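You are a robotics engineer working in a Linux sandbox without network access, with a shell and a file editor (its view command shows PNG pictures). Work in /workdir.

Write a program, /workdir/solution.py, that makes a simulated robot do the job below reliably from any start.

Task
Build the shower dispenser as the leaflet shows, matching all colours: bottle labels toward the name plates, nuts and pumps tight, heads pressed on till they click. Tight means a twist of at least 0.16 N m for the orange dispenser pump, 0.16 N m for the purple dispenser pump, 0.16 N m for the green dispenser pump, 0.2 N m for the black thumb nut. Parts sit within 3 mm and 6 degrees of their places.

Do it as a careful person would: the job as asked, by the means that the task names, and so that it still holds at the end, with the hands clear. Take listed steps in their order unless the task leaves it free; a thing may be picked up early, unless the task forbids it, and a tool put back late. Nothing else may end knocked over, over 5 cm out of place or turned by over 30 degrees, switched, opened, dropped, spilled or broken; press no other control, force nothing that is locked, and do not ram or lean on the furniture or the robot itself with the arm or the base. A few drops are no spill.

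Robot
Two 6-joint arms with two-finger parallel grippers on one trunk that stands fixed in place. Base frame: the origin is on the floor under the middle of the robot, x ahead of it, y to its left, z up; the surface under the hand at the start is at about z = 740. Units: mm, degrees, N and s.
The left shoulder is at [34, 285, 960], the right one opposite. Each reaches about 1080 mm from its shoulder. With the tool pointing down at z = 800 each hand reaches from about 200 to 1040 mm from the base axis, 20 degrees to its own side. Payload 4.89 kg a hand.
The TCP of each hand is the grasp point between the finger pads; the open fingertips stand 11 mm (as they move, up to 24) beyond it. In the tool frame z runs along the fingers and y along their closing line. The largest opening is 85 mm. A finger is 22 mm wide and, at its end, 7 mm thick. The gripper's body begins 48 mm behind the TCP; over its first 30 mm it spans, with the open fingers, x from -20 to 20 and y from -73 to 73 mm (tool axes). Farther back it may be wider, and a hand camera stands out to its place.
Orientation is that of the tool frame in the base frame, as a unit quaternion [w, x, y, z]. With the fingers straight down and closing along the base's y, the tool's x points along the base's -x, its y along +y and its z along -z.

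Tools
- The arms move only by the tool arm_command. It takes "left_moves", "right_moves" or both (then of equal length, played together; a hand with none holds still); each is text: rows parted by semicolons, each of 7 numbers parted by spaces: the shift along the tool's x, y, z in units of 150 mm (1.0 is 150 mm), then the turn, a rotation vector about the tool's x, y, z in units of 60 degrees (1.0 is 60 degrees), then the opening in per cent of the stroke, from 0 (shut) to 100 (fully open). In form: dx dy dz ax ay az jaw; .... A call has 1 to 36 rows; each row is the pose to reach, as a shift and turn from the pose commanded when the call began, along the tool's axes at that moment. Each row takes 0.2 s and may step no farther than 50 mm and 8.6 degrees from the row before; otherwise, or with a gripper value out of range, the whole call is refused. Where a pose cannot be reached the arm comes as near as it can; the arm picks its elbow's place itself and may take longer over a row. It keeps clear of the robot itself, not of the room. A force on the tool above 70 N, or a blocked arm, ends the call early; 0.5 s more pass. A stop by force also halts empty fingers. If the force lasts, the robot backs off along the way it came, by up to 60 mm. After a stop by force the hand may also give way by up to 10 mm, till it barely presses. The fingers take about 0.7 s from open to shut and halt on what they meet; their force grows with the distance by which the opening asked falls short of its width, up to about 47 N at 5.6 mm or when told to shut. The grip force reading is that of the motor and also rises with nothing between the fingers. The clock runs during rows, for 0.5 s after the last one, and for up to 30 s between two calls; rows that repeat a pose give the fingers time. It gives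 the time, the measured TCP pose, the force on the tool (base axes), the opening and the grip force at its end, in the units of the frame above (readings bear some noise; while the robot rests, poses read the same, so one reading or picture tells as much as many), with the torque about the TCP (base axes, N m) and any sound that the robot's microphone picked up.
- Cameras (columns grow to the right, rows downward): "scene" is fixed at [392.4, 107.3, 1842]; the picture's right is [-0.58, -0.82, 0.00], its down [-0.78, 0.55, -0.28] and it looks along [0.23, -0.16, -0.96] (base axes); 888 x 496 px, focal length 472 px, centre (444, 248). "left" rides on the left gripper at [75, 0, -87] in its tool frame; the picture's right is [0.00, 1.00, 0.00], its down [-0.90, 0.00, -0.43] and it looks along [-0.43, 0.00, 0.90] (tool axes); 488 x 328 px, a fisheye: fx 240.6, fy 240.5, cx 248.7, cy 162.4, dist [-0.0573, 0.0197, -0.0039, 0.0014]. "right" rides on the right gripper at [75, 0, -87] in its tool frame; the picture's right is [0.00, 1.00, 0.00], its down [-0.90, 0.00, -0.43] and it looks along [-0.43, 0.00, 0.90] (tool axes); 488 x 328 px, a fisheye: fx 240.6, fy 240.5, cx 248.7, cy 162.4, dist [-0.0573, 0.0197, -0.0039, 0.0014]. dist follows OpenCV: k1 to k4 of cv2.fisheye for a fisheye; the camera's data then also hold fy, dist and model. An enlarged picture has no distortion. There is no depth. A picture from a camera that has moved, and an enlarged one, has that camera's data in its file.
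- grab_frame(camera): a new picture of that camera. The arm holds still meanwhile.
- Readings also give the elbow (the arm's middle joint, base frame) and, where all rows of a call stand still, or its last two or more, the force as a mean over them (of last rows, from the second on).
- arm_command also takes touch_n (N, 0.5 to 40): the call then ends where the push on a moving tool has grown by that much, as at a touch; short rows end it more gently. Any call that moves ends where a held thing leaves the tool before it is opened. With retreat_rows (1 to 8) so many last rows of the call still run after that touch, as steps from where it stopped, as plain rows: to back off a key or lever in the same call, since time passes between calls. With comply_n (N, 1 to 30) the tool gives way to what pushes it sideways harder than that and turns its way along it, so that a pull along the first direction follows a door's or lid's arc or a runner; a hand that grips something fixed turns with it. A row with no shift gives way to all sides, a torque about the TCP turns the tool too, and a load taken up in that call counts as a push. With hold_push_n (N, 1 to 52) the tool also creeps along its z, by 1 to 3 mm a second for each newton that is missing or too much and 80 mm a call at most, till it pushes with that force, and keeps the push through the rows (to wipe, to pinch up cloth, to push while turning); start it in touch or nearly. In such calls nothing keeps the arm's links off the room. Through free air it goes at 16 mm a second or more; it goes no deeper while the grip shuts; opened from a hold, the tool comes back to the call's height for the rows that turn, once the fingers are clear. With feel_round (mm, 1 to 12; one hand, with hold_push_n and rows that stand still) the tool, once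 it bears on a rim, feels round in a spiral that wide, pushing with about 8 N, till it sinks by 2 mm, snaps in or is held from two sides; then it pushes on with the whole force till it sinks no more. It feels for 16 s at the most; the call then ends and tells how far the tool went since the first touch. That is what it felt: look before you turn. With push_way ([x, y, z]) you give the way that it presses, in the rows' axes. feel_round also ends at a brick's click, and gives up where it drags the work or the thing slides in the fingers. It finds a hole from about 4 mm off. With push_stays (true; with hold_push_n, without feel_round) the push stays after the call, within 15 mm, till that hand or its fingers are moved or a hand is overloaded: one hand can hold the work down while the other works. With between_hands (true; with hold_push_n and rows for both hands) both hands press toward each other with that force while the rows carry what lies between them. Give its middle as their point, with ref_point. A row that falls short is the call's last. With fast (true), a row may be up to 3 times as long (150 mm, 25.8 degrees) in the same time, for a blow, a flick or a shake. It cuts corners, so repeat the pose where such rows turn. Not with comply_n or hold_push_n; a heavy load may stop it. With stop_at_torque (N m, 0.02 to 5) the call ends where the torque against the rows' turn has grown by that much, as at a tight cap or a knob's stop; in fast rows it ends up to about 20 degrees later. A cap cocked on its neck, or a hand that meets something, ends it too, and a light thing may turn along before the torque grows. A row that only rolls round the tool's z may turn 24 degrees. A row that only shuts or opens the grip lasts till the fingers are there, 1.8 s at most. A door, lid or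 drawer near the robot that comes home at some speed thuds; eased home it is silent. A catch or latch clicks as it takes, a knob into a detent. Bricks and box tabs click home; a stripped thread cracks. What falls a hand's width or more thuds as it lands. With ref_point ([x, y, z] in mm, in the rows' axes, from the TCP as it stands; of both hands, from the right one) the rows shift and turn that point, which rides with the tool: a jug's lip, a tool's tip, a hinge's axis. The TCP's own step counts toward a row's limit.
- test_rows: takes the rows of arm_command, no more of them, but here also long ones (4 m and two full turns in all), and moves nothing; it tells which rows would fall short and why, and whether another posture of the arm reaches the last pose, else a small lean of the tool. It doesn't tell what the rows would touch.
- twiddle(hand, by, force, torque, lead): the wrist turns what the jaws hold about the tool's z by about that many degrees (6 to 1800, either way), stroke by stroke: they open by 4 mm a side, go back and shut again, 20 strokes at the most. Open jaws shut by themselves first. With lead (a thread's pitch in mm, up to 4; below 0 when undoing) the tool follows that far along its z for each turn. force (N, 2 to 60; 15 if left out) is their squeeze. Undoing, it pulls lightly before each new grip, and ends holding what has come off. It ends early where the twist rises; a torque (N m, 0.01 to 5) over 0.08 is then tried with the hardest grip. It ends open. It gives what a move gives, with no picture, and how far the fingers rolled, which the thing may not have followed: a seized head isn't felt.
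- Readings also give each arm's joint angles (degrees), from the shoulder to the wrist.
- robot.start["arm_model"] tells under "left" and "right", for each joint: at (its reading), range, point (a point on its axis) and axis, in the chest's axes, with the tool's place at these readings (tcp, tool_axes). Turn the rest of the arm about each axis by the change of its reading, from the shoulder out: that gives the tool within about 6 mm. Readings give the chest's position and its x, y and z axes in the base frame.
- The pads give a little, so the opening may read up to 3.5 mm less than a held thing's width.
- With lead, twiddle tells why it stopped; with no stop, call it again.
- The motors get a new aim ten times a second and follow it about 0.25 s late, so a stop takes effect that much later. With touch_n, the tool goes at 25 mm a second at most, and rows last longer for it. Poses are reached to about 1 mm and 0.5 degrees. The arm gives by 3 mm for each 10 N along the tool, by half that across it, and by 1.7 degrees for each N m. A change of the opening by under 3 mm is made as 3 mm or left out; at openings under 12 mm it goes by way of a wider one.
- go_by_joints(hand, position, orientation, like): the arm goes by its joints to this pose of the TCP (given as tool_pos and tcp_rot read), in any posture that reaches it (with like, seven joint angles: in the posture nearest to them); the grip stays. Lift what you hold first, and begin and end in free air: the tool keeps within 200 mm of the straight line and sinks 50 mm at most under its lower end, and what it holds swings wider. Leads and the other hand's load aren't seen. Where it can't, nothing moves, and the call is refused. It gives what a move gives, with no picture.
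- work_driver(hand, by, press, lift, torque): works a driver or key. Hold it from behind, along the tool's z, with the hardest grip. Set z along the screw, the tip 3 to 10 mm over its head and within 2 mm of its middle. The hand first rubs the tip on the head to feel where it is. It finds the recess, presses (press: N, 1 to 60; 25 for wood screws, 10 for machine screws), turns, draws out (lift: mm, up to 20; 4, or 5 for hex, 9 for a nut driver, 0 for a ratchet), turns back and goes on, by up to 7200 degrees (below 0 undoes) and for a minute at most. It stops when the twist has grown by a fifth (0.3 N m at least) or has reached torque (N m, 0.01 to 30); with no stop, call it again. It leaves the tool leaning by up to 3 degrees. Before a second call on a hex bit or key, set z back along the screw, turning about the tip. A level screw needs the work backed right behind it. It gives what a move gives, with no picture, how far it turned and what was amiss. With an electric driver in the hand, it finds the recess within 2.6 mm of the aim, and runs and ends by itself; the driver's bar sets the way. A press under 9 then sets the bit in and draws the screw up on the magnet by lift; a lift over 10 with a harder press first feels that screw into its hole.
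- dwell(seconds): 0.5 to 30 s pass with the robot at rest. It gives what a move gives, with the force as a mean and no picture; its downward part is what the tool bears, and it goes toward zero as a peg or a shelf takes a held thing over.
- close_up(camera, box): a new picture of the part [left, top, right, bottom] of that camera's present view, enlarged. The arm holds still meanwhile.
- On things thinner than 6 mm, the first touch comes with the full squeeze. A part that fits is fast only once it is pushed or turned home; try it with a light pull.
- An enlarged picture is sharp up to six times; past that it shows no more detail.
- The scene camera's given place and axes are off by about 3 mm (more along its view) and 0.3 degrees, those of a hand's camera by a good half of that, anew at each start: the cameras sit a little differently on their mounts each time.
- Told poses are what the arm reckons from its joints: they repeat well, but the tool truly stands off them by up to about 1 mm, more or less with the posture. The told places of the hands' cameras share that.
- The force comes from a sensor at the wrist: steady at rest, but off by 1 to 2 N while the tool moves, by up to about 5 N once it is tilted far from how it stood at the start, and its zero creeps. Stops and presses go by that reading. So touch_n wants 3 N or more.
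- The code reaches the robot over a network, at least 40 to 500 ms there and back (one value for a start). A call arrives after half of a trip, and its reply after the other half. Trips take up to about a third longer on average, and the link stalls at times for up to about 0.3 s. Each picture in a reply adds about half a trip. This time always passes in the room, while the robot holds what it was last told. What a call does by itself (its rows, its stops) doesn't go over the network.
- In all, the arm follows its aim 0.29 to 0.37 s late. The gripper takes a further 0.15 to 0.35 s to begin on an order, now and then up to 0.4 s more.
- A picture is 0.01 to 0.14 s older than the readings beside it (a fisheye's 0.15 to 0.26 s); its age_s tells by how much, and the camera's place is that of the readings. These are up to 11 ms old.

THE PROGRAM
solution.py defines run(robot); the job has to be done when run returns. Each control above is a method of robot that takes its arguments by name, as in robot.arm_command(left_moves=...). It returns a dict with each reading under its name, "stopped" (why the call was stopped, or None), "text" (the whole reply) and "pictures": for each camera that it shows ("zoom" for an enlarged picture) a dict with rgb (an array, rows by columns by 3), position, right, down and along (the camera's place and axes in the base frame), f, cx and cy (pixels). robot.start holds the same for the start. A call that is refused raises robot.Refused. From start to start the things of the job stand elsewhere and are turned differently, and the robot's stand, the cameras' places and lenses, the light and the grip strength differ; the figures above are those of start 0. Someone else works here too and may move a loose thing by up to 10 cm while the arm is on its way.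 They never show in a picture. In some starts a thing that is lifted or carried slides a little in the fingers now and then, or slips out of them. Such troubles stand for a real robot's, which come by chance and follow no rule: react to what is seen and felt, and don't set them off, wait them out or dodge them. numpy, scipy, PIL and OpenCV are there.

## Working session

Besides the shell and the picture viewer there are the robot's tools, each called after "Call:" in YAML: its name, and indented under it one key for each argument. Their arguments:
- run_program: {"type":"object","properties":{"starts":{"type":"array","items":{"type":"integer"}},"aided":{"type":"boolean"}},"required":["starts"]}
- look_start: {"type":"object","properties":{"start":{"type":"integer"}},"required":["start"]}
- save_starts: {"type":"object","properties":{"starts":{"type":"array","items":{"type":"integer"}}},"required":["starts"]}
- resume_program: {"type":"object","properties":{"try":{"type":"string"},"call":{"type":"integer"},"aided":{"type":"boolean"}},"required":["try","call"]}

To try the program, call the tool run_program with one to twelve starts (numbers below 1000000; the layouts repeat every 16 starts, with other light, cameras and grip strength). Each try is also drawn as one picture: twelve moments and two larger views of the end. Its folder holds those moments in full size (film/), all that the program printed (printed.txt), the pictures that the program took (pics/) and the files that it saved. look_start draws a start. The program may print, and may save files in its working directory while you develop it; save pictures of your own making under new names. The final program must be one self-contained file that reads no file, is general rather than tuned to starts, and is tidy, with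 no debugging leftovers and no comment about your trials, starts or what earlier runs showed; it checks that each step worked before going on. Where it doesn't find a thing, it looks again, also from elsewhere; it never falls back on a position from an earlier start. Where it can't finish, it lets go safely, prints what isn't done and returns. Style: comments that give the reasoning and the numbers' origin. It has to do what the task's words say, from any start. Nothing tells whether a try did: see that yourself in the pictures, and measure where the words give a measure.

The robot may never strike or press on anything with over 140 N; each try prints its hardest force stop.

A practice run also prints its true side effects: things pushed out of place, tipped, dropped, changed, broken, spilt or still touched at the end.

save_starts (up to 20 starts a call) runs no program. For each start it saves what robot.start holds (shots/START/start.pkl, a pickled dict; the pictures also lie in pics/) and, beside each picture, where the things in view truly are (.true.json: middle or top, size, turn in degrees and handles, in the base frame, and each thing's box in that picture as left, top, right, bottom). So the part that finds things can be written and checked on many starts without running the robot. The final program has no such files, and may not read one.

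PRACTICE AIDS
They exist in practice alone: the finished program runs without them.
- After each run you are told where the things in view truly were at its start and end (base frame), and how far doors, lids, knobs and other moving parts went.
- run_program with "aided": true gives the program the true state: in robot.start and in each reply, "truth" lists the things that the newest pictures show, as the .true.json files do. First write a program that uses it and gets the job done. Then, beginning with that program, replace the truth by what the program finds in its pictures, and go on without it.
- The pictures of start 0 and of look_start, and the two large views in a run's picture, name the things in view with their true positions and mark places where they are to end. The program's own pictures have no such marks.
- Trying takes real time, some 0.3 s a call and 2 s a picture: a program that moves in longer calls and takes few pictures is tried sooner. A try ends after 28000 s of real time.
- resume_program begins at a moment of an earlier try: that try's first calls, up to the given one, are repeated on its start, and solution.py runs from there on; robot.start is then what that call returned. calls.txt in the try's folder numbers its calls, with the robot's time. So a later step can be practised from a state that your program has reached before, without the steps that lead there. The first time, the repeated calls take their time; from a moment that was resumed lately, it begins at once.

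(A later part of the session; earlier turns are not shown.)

Call:
run_program:
  starts: [16,18,19,21,24,25,26,29,30,31]
  aided: true

```text
start 16: the program ran to its end; ended at 647 s after 301 calls; force stops 0; side effects: none; picture: runs/011_start16/film.png
truly, at the start (base frame, mm): orange dispenser bottle middle [531.0, 77.0, 809.0], turned 67.0 degrees; purple dispenser bottle middle [601.0, 291.0, 809.0], turned 132.0 degrees; green dispenser bottle middle [471.0, 197.0, 809.0], turned -111.0 degrees; dispenser spacer tube middle [635.0, 220.0, 796.0], turned -90.0 degrees; dispenser spacer tube middle [635.0, 140.0, 796.0], turned -90.0 degrees; dispenser lock bar middle [540.0, -90.0, 765.0], turned -90.0 degrees; orange dispenser pump middle [745.0, -370.0, 809.0], turned -90.0 degrees; orange pump head middle [744.0, -524.0, 749.0], turned -120.0 degrees; purple dispenser pump middle [745.0, -436.0, 809.0], turned -90.0 degrees; green dispenser pump middle [745.0, -304.0, 809.0], turned -90.0 degrees; green pump head middle [610.0, -344.0, 758.0], turned -95.0 degrees; black thumb nut middle [463.0, 23.0, 752.0], turned 31.0 degrees; black thumb nut middle [544.0, -446.0, 756.0], turned 134.0 degrees; dispenser bracket middle [680.0, -90.0, 809.0], turned -90.0 degrees; dispenser parts board middle [635.0, -90.0, 782.0], turned -90.0 degrees
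truly, at the end (base frame, mm): orange dispenser bottle middle [681.0, -31.0, 814.0], turned -90.0 degrees; purple dispenser bottle middle [681.0, -89.0, 814.0], turned -90.0 degrees; green dispenser bottle middle [681.0, -148.0, 814.0], turned -90.0 degrees; dispenser spacer tube middle [680.0, 14.0, 801.0], turned -139.0 degrees; dispenser spacer tube middle [681.0, -195.0, 801.0], turned -69.0 degrees; dispenser lock bar middle [681.0, -90.0, 853.0], turned -90.0 degrees; orange dispenser pump middle [745.0, -370.0, 809.0], turned -90.0 degrees; orange pump head middle [744.0, -524.0, 749.0], turned -120.0 degrees; purple dispenser pump middle [745.0, -436.0, 809.0], turned -90.0 degrees; purple pump head middle [787.0, -338.0, 758.0], turned -176.0 degrees; green dispenser pump middle [745.0, -304.0, 809.0], turned -90.0 degrees; green pump head middle [610.0, -344.0, 758.0], turned -95.0 degrees; black thumb nut middle [463.0, 23.0, 751.0], turned 30.0 degrees; black thumb nut middle [544.0, -446.0, 756.0], turned 134.0 degrees; dispenser parts board middle [635.0, -90.0, 782.0], turned -90.0 degrees; dispenser bracket middle [681.0, -90.0, 809.0], turned -90.0 degrees
lock bar: the right arm was stopped: stopped in row 4 (right hand): the held thing left the tool; the commanded pose is now the measured one
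left nut: the fingers stand at 0.0 mm, not on the part
right nut: no way for the left arm
left nut: no way for the left arm
right nut: no way for the left arm
left nut: no way for the left arm
right nut: no way for the left arm
left nut: no way for the left arm
right nut: no way for the left arm
left nut: no way for the left arm
right nut: no way for the left arm
Not done: left nut, right nut, orange pump, purple pump, green pump, orange head, purple head, green head
clock 647.0 calls 301

start 18: the program ran to its end; ended at 1935 s after 633 calls; force stops 0; side effects: none; picture: runs/011_start18/film.png
truly, at the start (base frame, mm): orange dispenser bottle middle [732.0, 143.0, 809.0], turned 47.0 degrees; purple dispenser bottle middle [484.0, 259.0, 809.0], turned 28.0 degrees; green dispenser bottle middle [554.0, 335.0, 809.0], turned -43.0 degrees; dispenser spacer tube middle [585.0, 270.0, 796.0], turned -90.0 degrees; dispenser spacer tube middle [585.0, 190.0, 796.0], turned -90.0 degrees; dispenser lock bar middle [490.0, -40.0, 765.0], turned -90.0 degrees; orange dispenser pump middle [695.0, -320.0, 809.0], turned -90.0 degrees; orange pump head middle [694.0, -431.0, 758.0], turned 77.0 degrees; purple dispenser pump middle [695.0, -386.0, 809.0], turned -90.0 degrees; purple pump head middle [441.0, -372.0, 758.0], turned 172.0 degrees; green dispenser pump middle [695.0, -254.0, 809.0], turned -90.0 degrees; green pump head middle [542.0, -293.0, 758.0], turned 71.0 degrees; black thumb nut middle [618.0, 310.0, 756.0], turned -7.0 degrees; black thumb nut middle [535.0, -386.0, 756.0], turned 111.0 degrees; dispenser parts board middle [585.0, -40.0, 782.0], turned -90.0 degrees; dispenser bracket middle [630.0, -40.0, 809.0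], turned -90.0 degrees
truly, at the end (base frame, mm): orange dispenser bottle middle [631.0, 19.0, 814.0], turned -89.0 degrees; purple dispenser bottle middle [631.0, -39.0, 814.0], turned -89.0 degrees; green dispenser bottle middle [632.0, -97.0, 814.0], turned -90.0 degrees; dispenser spacer tube middle [631.0, 65.0, 801.0], turned -145.0 degrees; dispenser spacer tube middle [631.0, -143.0, 801.0], turned -144.0 degrees; dispenser lock bar middle [631.0, -39.0, 853.0], turned -90.0 degrees; orange dispenser pump middle [631.0, 19.0, 846.0], turned -88.0 degrees; orange pump head middle [624.0, 19.0, 897.0], turned -90.0 degrees; purple dispenser pump middle [631.0, -39.0, 846.0], turned -77.0 degrees; purple pump head middle [624.0, -39.0, 897.0], turned -90.0 degrees; green dispenser pump middle [632.0, -97.0, 846.0], turned -87.0 degrees; green pump head middle [509.0, -116.0, 766.0], turned -99.0 degrees; black thumb nut middle [631.0, 65.0, 864.0], turned 1.0 degrees; black thumb nut middle [631.0, -143.0, 864.0], turned 119.0 degrees; dispenser parts board middle [585.0, -40.0, 782.0], turned -90.0 degrees; dispenser bracket middle [631.0, -39.0, 809.0], turned -90.0 degrees
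green head: it is not in its place
green head: it is not in its place
green head: the right arm did not arrive
green head: the right arm did not arrive
green head: the right arm did not arrive
green head: the right arm did not arrive
green head: the right arm did not arrive
green head: the right arm did not arrive
green head: the right arm did not arrive
Not done: green head
clock 1935.3 calls 633

start 19: the program ran to its end; ended at 1572 s after 492 calls; force stops 0; side effects: none; picture: runs/011_start19/film.png
truly, at the start (base frame, mm): orange dispenser bottle middle [688.0, 261.0, 809.0], turned -11.0 degrees; purple dispenser bottle middle [722.0, 520.0, 762.0], turned 125.0 degrees; green dispenser bottle middle [784.0, 381.0, 809.0], turned 43.0 degrees; dispenser spacer tube middle [635.0, 370.0, 796.0], turned -90.0 degrees; dispenser spacer tube middle [635.0, 290.0, 796.0], turned -90.0 degrees; dispenser lock bar middle [540.0, 60.0, 765.0], turned -90.0 degrees; orange dispenser pump middle [745.0, -220.0, 809.0], turned -90.0 degrees; orange pump head middle [586.0, -279.0, 758.0], turned 139.0 degrees; purple dispenser pump middle [745.0, -286.0, 809.0], turned -90.0 degrees; purple pump head middle [474.0, 27.0, 758.0], turned 27.0 degrees; green dispenser pump middle [745.0, -154.0, 809.0], turned -90.0 degrees; green pump head middle [657.0, -371.0, 749.0], turned -136.0 degrees; black thumb nut middle [508.0, 394.0, 756.0], turned 82.0 degrees; black thumb nut middle [647.0, -186.0, 756.0], turned -1.0 degrees; dispenser parts board middle [635.0, 60.0, 782.0], turned -90.0 degrees; dispenser bracket middle [680.0, 60.0, 809.0], turned -90.0 degrees
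truly, at the end (base frame, mm): orange dispenser bottle middle [681.0, 118.0, 814.0], turned -89.0 degrees; purple dispenser bottle middle [680.0, 60.0, 814.0], turned -89.0 degrees; green dispenser bottle middle [680.0, 2.0, 814.0], turned -89.0 degrees; dispenser spacer tube middle [681.0, 164.0, 801.0], turned -163.0 degrees; dispenser spacer tube middle [680.0, -45.0, 801.0], turned -145.0 degrees; dispenser lock bar middle [680.0, 60.0, 853.0], turned -90.0 degrees; orange dispenser pump middle [681.0, 118.0, 846.0], turned -58.0 degrees; orange pump head middle [673.0, 118.0, 897.0], turned -90.0 degrees; purple dispenser pump middle [680.0, 60.0, 846.0], turned -78.0 degrees; purple pump head middle [673.0, 60.0, 897.0], turned -89.0 degrees; green dispenser pump middle [680.0, 2.0, 846.0], turned -78.0 degrees; green pump head middle [673.0, 2.0, 897.0], turned -90.0 degrees; black thumb nut middle [681.0, 164.0, 864.0], turned 60.0 degrees; black thumb nut middle [680.0, -44.0, 864.0], turned -9.0 degrees
The dispenser is built.
clock 1571.8 calls 492

start 21: the program ran to its end; ended at 1695 s after 496 calls; force stops 0; side effects: none; picture: runs/011_start21/film.png
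truly, at the start (base frame, mm): orange dispenser bottle middle [629.0, 196.0, 809.0], turned -172.0 degrees; purple dispenser bottle middle [655.0, 339.0, 809.0], turned 52.0 degrees; green dispenser bottle middle [791.0, 281.0, 809.0], turned 116.0 degrees; dispenser spacer tube middle [735.0, 320.0, 796.0], turned -90.0 degrees; dispenser spacer tube middle [735.0, 240.0, 796.0], turned -90.0 degrees; dispenser lock bar middle [640.0, 10.0, 765.0], turned -90.0 degrees; orange dispenser pump middle [845.0, -270.0, 809.0], turned -90.0 degrees; orange pump head middle [704.0, -330.0, 758.0], turned -90.0 degrees; purple dispenser pump middle [845.0, -336.0, 809.0], turned -90.0 degrees; purple pump head middle [566.0, -41.0, 749.0], turned 60.0 degrees; green dispenser pump middle [845.0, -204.0, 809.0], turned -90.0 degrees; green pump head middle [631.0, -236.0, 758.0], turned 140.0 degrees; black thumb nut middle [555.0, 282.0, 752.0], turned -83.0 degrees; black thumb nut middle [653.0, -319.0, 756.0], turned -81.0 degrees; dispenser parts board middle [735.0, 10.0, 782.0], turned -90.0 degrees; dispenser bracket middle [780.0, 10.0, 809.0], turned -90.0 degrees
truly, at the end (base frame, mm): orange dispenser bottle middle [780.0, 68.0, 814.0], turned -89.0 degrees; purple dispenser bottle middle [780.0, 10.0, 814.0], turned -88.0 degrees; green dispenser bottle middle [780.0, -48.0, 814.0], turned -89.0 degrees; dispenser spacer tube middle [780.0, 114.0, 801.0], turned -159.0 degrees; dispenser spacer tube middle [780.0, -94.0, 801.0], turned -153.0 degrees; dispenser lock bar middle [780.0, 10.0, 853.0], turned -90.0 degrees; orange dispenser pump middle [780.0, 68.0, 846.0], turned -72.0 degrees; orange pump head middle [773.0, 68.0, 897.0], turned -91.0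 degrees; purple dispenser pump middle [780.0, 10.0, 846.0], turned -64.0 degrees; purple pump head middle [773.0, 10.0, 897.0], turned -90.0 degrees; green dispenser pump middle [780.0, -48.0, 846.0], turned -64.0 degrees; green pump head middle [773.0, -48.0, 897.0], turned -90.0 degrees; black thumb nut middle [780.0, 114.0, 864.0], turned -180.0 degrees; black thumb nut middle [780.0, -94.0, 864.0], turned -80.0 degrees
The dispenser is built.
clock 1695.1 calls 496

start 24: the program ran to its end; ended at 1608 s after 526 calls; force stops 0; side effects: none; picture: runs/011_start24/film.png
truly, at the start (base frame, mm): orange dispenser bottle middle [695.0, 305.0, 809.0], turned -90.0 degrees; purple dispenser bottle middle [643.0, 428.0, 809.0], turned -150.0 degrees; green dispenser bottle middle [445.0, 322.0, 809.0], turned 158.0 degrees; dispenser spacer tube middle [585.0, 420.0, 796.0], turned -90.0 degrees; dispenser spacer tube middle [585.0, 340.0, 796.0], turned -90.0 degrees; dispenser lock bar middle [490.0, 110.0, 765.0], turned -90.0 degrees; orange dispenser pump middle [695.0, -170.0, 809.0], turned -90.0 degrees; orange pump head middle [632.0, -185.0, 758.0], turned -25.0 degrees; purple dispenser pump middle [695.0, -236.0, 809.0], turned -90.0 degrees; purple pump head middle [747.0, -134.0, 758.0], turned 90.0 degrees; green dispenser pump middle [695.0, -104.0, 809.0], turned -90.0 degrees; green pump head middle [470.0, -267.0, 758.0], turned -8.0 degrees; black thumb nut middle [631.0, 349.0, 756.0], turned -46.0 degrees; black thumb nut middle [548.0, -296.0, 752.0], turned 175.0 degrees; dispenser parts board middle [585.0, 110.0, 782.0], turned -90.0 degrees; dispenser bracket middle [630.0, 110.0, 809.0], turned -90.0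 degrees
truly, at the end (base frame, mm): orange dispenser bottle middle [630.0, 169.0, 814.0], turned -89.0 degrees; purple dispenser bottle middle [630.0, 110.0, 814.0], turned -89.0 degrees; green dispenser bottle middle [630.0, 53.0, 814.0], turned -89.0 degrees; dispenser spacer tube middle [630.0, 214.0, 801.0], turned -35.0 degrees; dispenser spacer tube middle [630.0, 6.0, 801.0], turned -150.0 degrees; dispenser lock bar middle [631.0, 110.0, 853.0], turned -90.0 degrees; orange dispenser pump middle [630.0, 169.0, 846.0], turned -87.0 degrees; orange pump head middle [623.0, 168.0, 897.0], turned -90.0 degrees; purple dispenser pump middle [630.0, 110.0, 846.0], turned -64.0 degrees; purple pump head middle [623.0, 110.0, 897.0], turned -90.0 degrees; green dispenser pump middle [630.0, 53.0, 846.0], turned -69.0 degrees; green pump head middle [623.0, 53.0, 897.0], turned -90.0 degrees; black thumb nut middle [630.0, 214.0, 864.0], turned -51.0 degrees; black thumb nut middle [630.0, 6.0, 864.0], turned -115.0 degrees
The dispenser is built.
clock 1607.7 calls 526

start 25: the program ran to its end; ended at 1661 s after 497 calls; force stops 0; side effects: none; picture: runs/011_start25/film.png
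truly, at the start (base frame, mm): orange dispenser bottle middle [532.0, 141.0, 809.0], turned 9.0 degrees; purple dispenser bottle middle [817.0, 312.0, 762.0], turned 42.0 degrees; green dispenser bottle middle [502.0, 241.0, 809.0], turned 99.0 degrees; dispenser spacer tube middle [585.0, 270.0, 796.0], turned -90.0 degrees; dispenser spacer tube middle [585.0, 190.0, 796.0], turned -90.0 degrees; dispenser lock bar middle [490.0, -40.0, 765.0], turned -90.0 degrees; orange dispenser pump middle [695.0, -320.0, 809.0], turned -90.0 degrees; orange pump head middle [588.0, -421.0, 758.0], turned -111.0 degrees; purple dispenser pump middle [695.0, -386.0, 809.0], turned -90.0 degrees; purple pump head middle [405.0, -137.0, 749.0], turned -111.0 degrees; green dispenser pump middle [695.0, -254.0, 809.0], turned -90.0 degrees; green pump head middle [489.0, -296.0, 758.0], turned 37.0 degrees; black thumb nut middle [434.0, 164.0, 756.0], turned 9.0 degrees; black thumb nut middle [482.0, -349.0, 756.0], turned -117.0 degrees; dispenser parts board middle [585.0, -40.0, 782.0], turned -90.0 degrees; dispenser bracket middle [630.0, -40.0, 809.0], turned -90.0 degrees
truly, at the end (base frame, mm): orange dispenser bottle middle [631.0, 19.0, 814.0], turned -90.0 degrees; purple dispenser bottle middle [631.0, -39.0, 814.0], turned -89.0 degrees; green dispenser bottle middle [630.0, -97.0, 814.0], turned -89.0 degrees; dispenser spacer tube middle [631.0, 65.0, 801.0], turned -148.0 degrees; dispenser spacer tube middle [631.0, -144.0, 801.0], turned -154.0 degrees; dispenser lock bar middle [630.0, -39.0, 853.0], turned -90.0 degrees; orange dispenser pump middle [631.0, 19.0, 846.0], turned -28.0 degrees; orange pump head middle [624.0, 19.0, 897.0], turned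 -91.0 degrees; purple dispenser pump middle [631.0, -39.0, 846.0], turned -77.0 degrees; purple pump head middle [624.0, -39.0, 897.0], turned -90.0 degrees; green dispenser pump middle [630.0, -97.0, 846.0], turned -58.0 degrees; green pump head middle [623.0, -97.0, 897.0], turned -90.0 degrees; black thumb nut middle [631.0, 64.0, 864.0], turned -6.0 degrees; black thumb nut middle [630.0, -144.0, 864.0], turned -115.0 degrees
The dispenser is built.
clock 1660.3 calls 497

start 26: the program ran to its end; ended at 2235 s after 896 calls; force stops 0; side effects: none; picture: runs/011_start26/film.png
truly, at the start (base frame, mm): orange dispenser bottle middle [794.0, 122.0, 809.0], turned 66.0 degrees; purple dispenser bottle middle [618.0, 304.0, 809.0], turned 164.0 degrees; green dispenser bottle middle [894.0, 333.0, 809.0], turned 114.0 degrees; dispenser spacer tube middle [735.0, 270.0, 796.0], turned -90.0 degrees; dispenser spacer tube middle [735.0, 190.0, 796.0], turned -90.0 degrees; dispenser lock bar middle [640.0, -40.0, 765.0], turned -90.0 degrees; orange dispenser pump middle [845.0, -320.0, 809.0], turned -90.0 degrees; orange pump head middle [700.0, -407.0, 758.0], turned 9.0 degrees; purple dispenser pump middle [845.0, -386.0, 809.0], turned -90.0 degrees; purple pump head middle [578.0, -178.0, 758.0], turned -106.0 degrees; green dispenser pump middle [845.0, -254.0, 809.0], turned -90.0 degrees; green pump head middle [806.0, -445.0, 749.0], turned -59.0 degrees; black thumb nut middle [813.0, 230.0, 756.0], turned 115.0 degrees; black thumb nut middle [648.0, -440.0, 749.0], turned 99.0 degrees; dispenser parts board middle [735.0, -40.0, 782.0], turned -90.0 degrees; dispenser bracket middle [780.0, -40.0, 809.0], turned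 -90.0 degrees
truly, at the end (base frame, mm): orange dispenser bottle middle [781.0, 17.0, 814.0], turned -90.0 degrees; purple dispenser bottle middle [782.0, -41.0, 814.0], turned -90.0 degrees; green dispenser bottle middle [780.0, -99.0, 814.0], turned -90.0 degrees; dispenser spacer tube middle [625.0, 245.0, 796.0], turned -143.0 degrees; dispenser spacer tube middle [781.0, -145.0, 801.0], turned -141.0 degrees; dispenser lock bar middle [640.0, -41.0, 765.0], turned -90.0 degrees; orange dispenser pump middle [845.0, -321.0, 809.0], turned -90.0 degrees; orange pump head middle [700.0, -408.0, 758.0], turned 9.0 degrees; purple dispenser pump middle [845.0, -387.0, 809.0], turned -90.0 degrees; purple pump head middle [578.0, -179.0, 758.0], turned -106.0 degrees; green dispenser pump middle [845.0, -255.0, 809.0], turned -90.0 degrees; green pump head middle [806.0, -445.0, 749.0], turned -59.0 degrees; black thumb nut middle [813.0, 229.0, 756.0], turned 115.0 degrees; black thumb nut middle [648.0, -441.0, 749.0], turned 99.0 degrees
purple bottle: the left arm was stopped: stopped in row 15 (left hand): the held thing left the tool; the commanded pose is now the measured one
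green bottle: the left arm was stopped: stopped in row 22 (left hand): the held thing left the tool; the commanded pose is now the measured one
purple bottle: the left arm was stopped: stopped in row 25 (left hand): the arm was blocked; the commanded pose is now the measured one
green bottle: the left arm was stopped: stopped in row 4 (left hand): the held thing left the tool; the commanded pose is now the measured one
left spacer: it does not go in
left spacer: it is not to be found
left spacer: it is not to be found
left spacer: it is not to be found
left spacer: it is not to be found
left spacer: it is not to be found
left spacer: it is not to be found
left spacer: it is not to be found
left spacer: it is not to be found
Not done: left spacer, lock bar, left nut, right nut, orange pump, purple pump, green pump, orange head, purple head, green head
clock 2235.1 calls 896

start 29: the program ran to its end; ended at 1720 s after 487 calls; force stops 0; side effects: none; picture: runs/011_start29/film.png
truly, at the start (base frame, mm): orange dispenser bottle middle [880.0, 132.0, 809.0], turned 35.0 degrees; purple dispenser bottle middle [841.0, 323.0, 809.0], turned 11.0 degrees; green dispenser bottle middle [605.0, 237.0, 809.0], turned 76.0 degrees; dispenser spacer tube middle [735.0, 270.0, 796.0], turned -90.0 degrees; dispenser spacer tube middle [735.0, 190.0, 796.0], turned -90.0 degrees; dispenser lock bar middle [640.0, -40.0, 765.0], turned -90.0 degrees; orange dispenser pump middle [845.0, -320.0, 809.0], turned -90.0 degrees; orange pump head middle [845.0, -480.0, 749.0], turned -47.0 degrees; purple dispenser pump middle [845.0, -386.0, 809.0], turned -90.0 degrees; purple pump head middle [582.0, -156.0, 758.0], turned 134.0 degrees; green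 dispenser pump middle [845.0, -254.0, 809.0], turned -90.0 degrees; green pump head middle [779.0, -440.0, 749.0], turned 3.0 degrees; black thumb nut middle [666.0, 294.0, 756.0], turned -25.0 degrees; black thumb nut middle [636.0, -370.0, 756.0], turned -48.0 degrees; dispenser parts board middle [735.0, -40.0, 782.0], turned -90.0 degrees; dispenser bracket middle [780.0, -40.0, 809.0], turned -90.0 degrees
truly, at the end (base frame, mm): orange dispenser bottle middle [781.0, 18.0, 814.0], turned -89.0 degrees; purple dispenser bottle middle [781.0, -40.0, 814.0], turned -89.0 degrees; green dispenser bottle middle [781.0, -98.0, 814.0], turned -89.0 degrees; dispenser spacer tube middle [780.0, 65.0, 801.0], turned -152.0 degrees; dispenser spacer tube middle [780.0, -144.0, 801.0], turned -145.0 degrees; dispenser lock bar middle [780.0, -40.0, 853.0], turned -90.0 degrees; orange dispenser pump middle [781.0, 18.0, 846.0], turned -116.0 degrees; orange pump head middle [773.0, 18.0, 897.0], turned -90.0 degrees; purple dispenser pump middle [781.0, -40.0, 846.0], turned -106.0 degrees; purple pump head middle [773.0, -40.0, 897.0], turned -90.0 degrees; green dispenser pump middle [781.0, -98.0, 846.0], turned -69.0 degrees; green pump head middle [773.0, -98.0, 897.0], turned -90.0 degrees; black thumb nut middle [781.0, 64.0, 864.0], turned -76.0 degrees; black thumb nut middle [780.0, -144.0, 864.0], turned -75.0 degrees
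The dispenser is built.
clock 1720.1 calls 487

start 30: the program ran to its end; ended at 2703 s after 984 calls; force stops 0; side effects: none; picture: runs/011_start30/film.png
truly, at the start (base frame, mm): orange dispenser bottle middle [726.0, 143.0, 809.0], turned -80.0 degrees; purple dispenser bottle middle [634.0, 317.0, 809.0], turned 169.0 degrees; green dispenser bottle middle [825.0, 279.0, 762.0], turned 117.0 degrees; dispenser spacer tube middle [585.0, 270.0, 796.0], turned -90.0 degrees; dispenser spacer tube middle [585.0, 190.0, 796.0], turned -90.0 degrees; dispenser lock bar middle [490.0, -40.0, 765.0], turned -90.0 degrees; orange dispenser pump middle [695.0, -320.0, 809.0], turned -90.0 degrees; orange pump head middle [615.0, -327.0, 758.0], turned 93.0 degrees; purple dispenser pump middle [695.0, -386.0, 809.0], turned -90.0 degrees; purple pump head middle [428.0, -265.0, 758.0], turned 160.0 degrees; green dispenser pump middle [695.0, -254.0, 809.0], turned -90.0 degrees; green pump head middle [563.0, -479.0, 749.0], turned -57.0 degrees; black thumb nut middle [627.0, 179.0, 756.0], turned -10.0 degrees; black thumb nut middle [489.0, -273.0, 756.0], turned 118.0 degrees; dispenser parts board middle [585.0, -40.0, 782.0], turned -90.0 degrees; dispenser bracket middle [630.0, -40.0, 809.0], turned -90.0 degrees
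truly, at the end (base frame, mm): orange dispenser bottle middle [630.0, 18.0, 814.0], turned -89.0 degrees; purple dispenser bottle middle [630.0, -40.0, 814.0], turned -89.0 degrees; green dispenser bottle middle [630.0, -97.0, 814.0], turned -90.0 degrees; dispenser spacer tube middle [630.0, 65.0, 801.0], turned -147.0 degrees; dispenser spacer tube middle [630.0, -143.0, 801.0], turned -144.0 degrees; dispenser lock bar middle [630.0, -40.0, 853.0], turned -90.0 degrees; orange dispenser pump middle [630.0, 18.0, 846.0], turned -57.0 degrees; orange pump head middle [623.0, 18.0, 897.0], turned -90.0 degrees; purple dispenser pump middle [630.0, -40.0, 846.0], turned -79.0 degrees; purple pump head middle [623.0, -40.0, 897.0], turned -90.0 degrees; green dispenser pump middle [630.0, -97.0, 846.0], turned -61.0 degrees; green pump head middle [623.0, -99.0, 897.0], turned -77.0 degrees; black thumb nut middle [630.0, 64.0, 864.0], turned -7.0 degrees; black thumb nut middle [630.0, -144.0, 864.0], turned 92.0 degrees; dispenser bracket middle [630.0, -40.0, 809.0], turned -90.0 degrees; dispenser parts board middle [585.0, -40.0, 782.0], turned -90.0 degrees
green bottle: the left arm was stopped: stopped in row 7 (left hand): the held thing left the tool; the commanded pose is now the measured one
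green bottle: the left arm did not arrive
green head: it stands -0.5 mm high and is turned by 13 degrees
green head: it is not in its place
green head: it is not to be found
green head: it is not to be found
green head: it is not to be found
green head: it is not to be found
green head: it is not to be found
green head: it is not to be found
green head: it is not to be found
Traceback (most recent call last):
  File "solution.py", line 429, in call
    self.read(getattr(self.robot, control)(**arguments))
              ~~~~~~~~~~~~~~~~~~~~~~~~~~~~^^^^^^^^^^^^^
  File "solution.py", line 1984, in f
    if Spy.clock>LIMIT and not hasattr(Spy,'over'): Spy.over=1; raise TimeoutError
                                                                ^^^^^^^^^^^^^^^^^^
TimeoutError

clock 2703.2 calls 984

start 31: the program ran to its end; ended at 2704 s after 883 calls; force stops 0; side effects: none; picture: runs/011_start31/film.png
truly, at the start (base frame, mm): orange dispenser bottle middle [622.0, 243.0, 809.0], turned 65.0 degrees; purple dispenser bottle middle [619.0, 433.0, 809.0], turned 103.0 degrees; green dispenser bottle middle [784.0, 274.0, 809.0], turned -175.0 degrees; dispenser spacer tube middle [685.0, 370.0, 796.0], turned -90.0 degrees; dispenser spacer tube middle [685.0, 290.0, 796.0], turned -90.0 degrees; dispenser lock bar middle [590.0, 60.0, 765.0], turned -90.0 degrees; orange dispenser pump middle [795.0, -220.0, 809.0], turned -90.0 degrees; purple dispenser pump middle [795.0, -286.0, 809.0], turned -90.0 degrees; purple pump head middle [511.0, 56.0, 749.0], turned 48.0 degrees; green dispenser pump middle [795.0, -154.0, 809.0], turned -90.0 degrees; green pump head middle [699.0, -286.0, 758.0], turned -60.0 degrees; black thumb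 nut middle [510.0, 197.0, 749.0], turned 109.0 degrees; black thumb nut middle [627.0, -175.0, 756.0], turned 18.0 degrees; dispenser parts board middle [685.0, 60.0, 782.0], turned -90.0 degrees; dispenser bracket middle [730.0, 60.0, 809.0], turned -90.0 degrees
truly, at the end (base frame, mm): orange dispenser bottle middle [730.0, 119.0, 814.0], turned -89.0 degrees; purple dispenser bottle middle [730.0, 60.0, 814.0], turned -88.0 degrees; green dispenser bottle middle [730.0, 2.0, 814.0], turned -89.0 degrees; dispenser spacer tube middle [731.0, 165.0, 801.0], turned -155.0 degrees; dispenser spacer tube middle [730.0, -43.0, 801.0], turned -142.0 degrees; dispenser lock bar middle [730.0, 60.0, 853.0], turned -90.0 degrees; orange dispenser pump middle [730.0, 119.0, 846.0], turned -48.0 degrees; orange pump head middle [723.0, 117.0, 897.0], turned -77.0 degrees; purple dispenser pump middle [730.0, 60.0, 846.0], turned -85.0 degrees; purple pump head middle [723.0, 60.0, 897.0], turned -89.0 degrees; green dispenser pump middle [730.0, 2.0, 846.0], turned -77.0 degrees; green pump head middle [723.0, 3.0, 897.0], turned -90.0 degrees; black thumb nut middle [730.0, 164.0, 864.0], turned 102.0 degrees; black thumb nut middle [730.0, -44.0, 864.0], turned 9.0 degrees
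right spacer: the left arm was stopped: stopped in row 5 (left hand): the held thing left the tool; the commanded pose is now the measured one
right nut: it is no longer there
orange head: it is not in its place
orange head: it is not to be found
orange head: it is not to be found
orange head: it is not to be found
orange head: it is not to be found
orange head: it is not to be found
Traceback (most recent call last):
  File "solution.py", line 429, in call
    self.read(getattr(self.robot, control)(**arguments))
              ~~~~~~~~~~~~~~~~~~~~~~~~~~~~^^^^^^^^^^^^^
  File "solution.py", line 1984, in f
    if Spy.clock>LIMIT and not hasattr(Spy,'over'): Spy.over=1; raise TimeoutError
                                                                ^^^^^^^^^^^^^^^^^^
TimeoutError

clock 2703.8 calls 883
```

```bash
cd /workdir; show(){ awk -v a=$2 -v b=$3 '$1>=a && $1<=b' runs/$1/dev.txt | sed 's/; the commanded.*//; s/stopped in row//' | cut -c1-175; }; grep -n 'SLIP\|left the tool' runs/011*/dev.txt | grep -v '   \. arm' | sed 's/runs.011_start//; s/dev.txt:[0-9]*://; s/; the commanded.*//' | cut -c1-170 | head -50
```

```text
16/ 239    527   ! carry the right arm was stopped: stopped in row 4 (right hand): the held thing left the tool
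21/ 141    354 watch w 44.0 SLIP (-0.2 4.5) (-1.3) sup 0.76 gre-bottle (779.9 -49.8 955.5) yaw 179.9 tilt 1.2 | err (-0.1 -0.8 1.5) dyaw -0.1 ttilt 0
25/ 444   1535 watch w 20.8 SLIP (0.8 0.0) (0.2) sup 0.72 pur-head (622.7 -40.0 957.8) yaw 179.5 tilt 0.4 | err (-0.3 -0.0 0.8) dyaw -0.5 ttilt 1
26/ 127    289   ! carry the left arm was stopped: stopped in row 15 (left hand): the held thing left the tool
26/ 148    337   ! carry the left arm was stopped: stopped in row 22 (left hand): the held thing left the tool
26/ 184    422   ! carry the left arm was stopped: stopped in row 4 (left hand): the held thing left the tool
26/ 184    422   ! put_down the left arm was stopped: stopped in row 4 (left hand): the held thing left the tool
26/ 184    422   ! rearrange the left arm was stopped: stopped in row 4 (left hand): the held thing left the tool
26/ 200    456 watch w 21.6 SLIP (1.0 0.8) (2.1) sup 0.71 pur-bottle (628.4 250.1 958.1) yaw -90.0 tilt 2.4 | err (0.4 0.1 1.1) dyaw 1.0 ttilt 0
26/ 334    774 watch w 14.0 SLIP (3.2 -8.1) (-3.4) sup 0.82 -spacer (778.5 70.5 955.1) yaw -60.0 tilt 3.6 | err (-1.5 4.5 8.1) ttilt 1
26/ 350    796 watch w 14.0 SLIP (-0.4 0.2) (-0.8) sup 0.82 -spacer (780.3 67.4 869.7) yaw -59.8 tilt 0.7 | err (-0.7 4.4 8.7) ttilt 2
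30/  85    189 watch w 44.0 SLIP (-0.2 3.3) (-1.4) sup 0.72 ora-bottle (628.4 18.9 954.9) yaw 180.0 tilt 1.5 | err (-0.6 0.9 0.9) dyaw -0.0 ttilt 1
30/ 134    298   ! carry the left arm was stopped: stopped in row 7 (left hand): the held thing left the tool
30/ 134    298   ! put_down the left arm was stopped: stopped in row 7 (left hand): the held thing left the tool
30/ 134    298   ! rearrange the left arm was stopped: stopped in row 7 (left hand): the held thing left the tool
30/ 362   1082 watch w 32.8 SLIP (-0.2 -1.9) (0.5) sup 0.70 ora-pump (628.3 18.4 951.1) yaw 29.9 tilt 0.7 | err (-0.7 0.4 0.1) ttilt 0
31/ 168    420   ! carry the left arm was stopped: stopped in row 5 (left hand): the held thing left the tool
```

```bash
cd /workdir; ls; ls runs | tail -20; wc -l dev/src/*.py; cat dev/build.sh
```

```text
__pycache__
dev
pics
runs
shots
solution.py
start0
008_start0
008_start13
008_start8
008_start9
009_start1
009_start11
009_start4
010_start1
010_start11
010_start4
011_start16
011_start18
011_start19
011_start21
011_start24
011_start25
011_start26
011_start29
011_start30
011_start31
  118 dev/src/00_head.py
  219 dev/src/10_shapes.py
  149 dev/src/20_arm.py
  348 dev/src/30_view.py
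  161 dev/src/40_recognise.py
  225 dev/src/50_plan.py
  332 dev/src/60_bench.py
  403 dev/src/70_job.py
 1955 total
#!/bin/bash
# build.sh [extra dev files]: the sources, then whatever overrides them for an experiment
cd /workdir/dev; cat src/*.py "$@" > ../solution.py; python3 -m py_compile ../solution.py && wc -l ../solution.py
```

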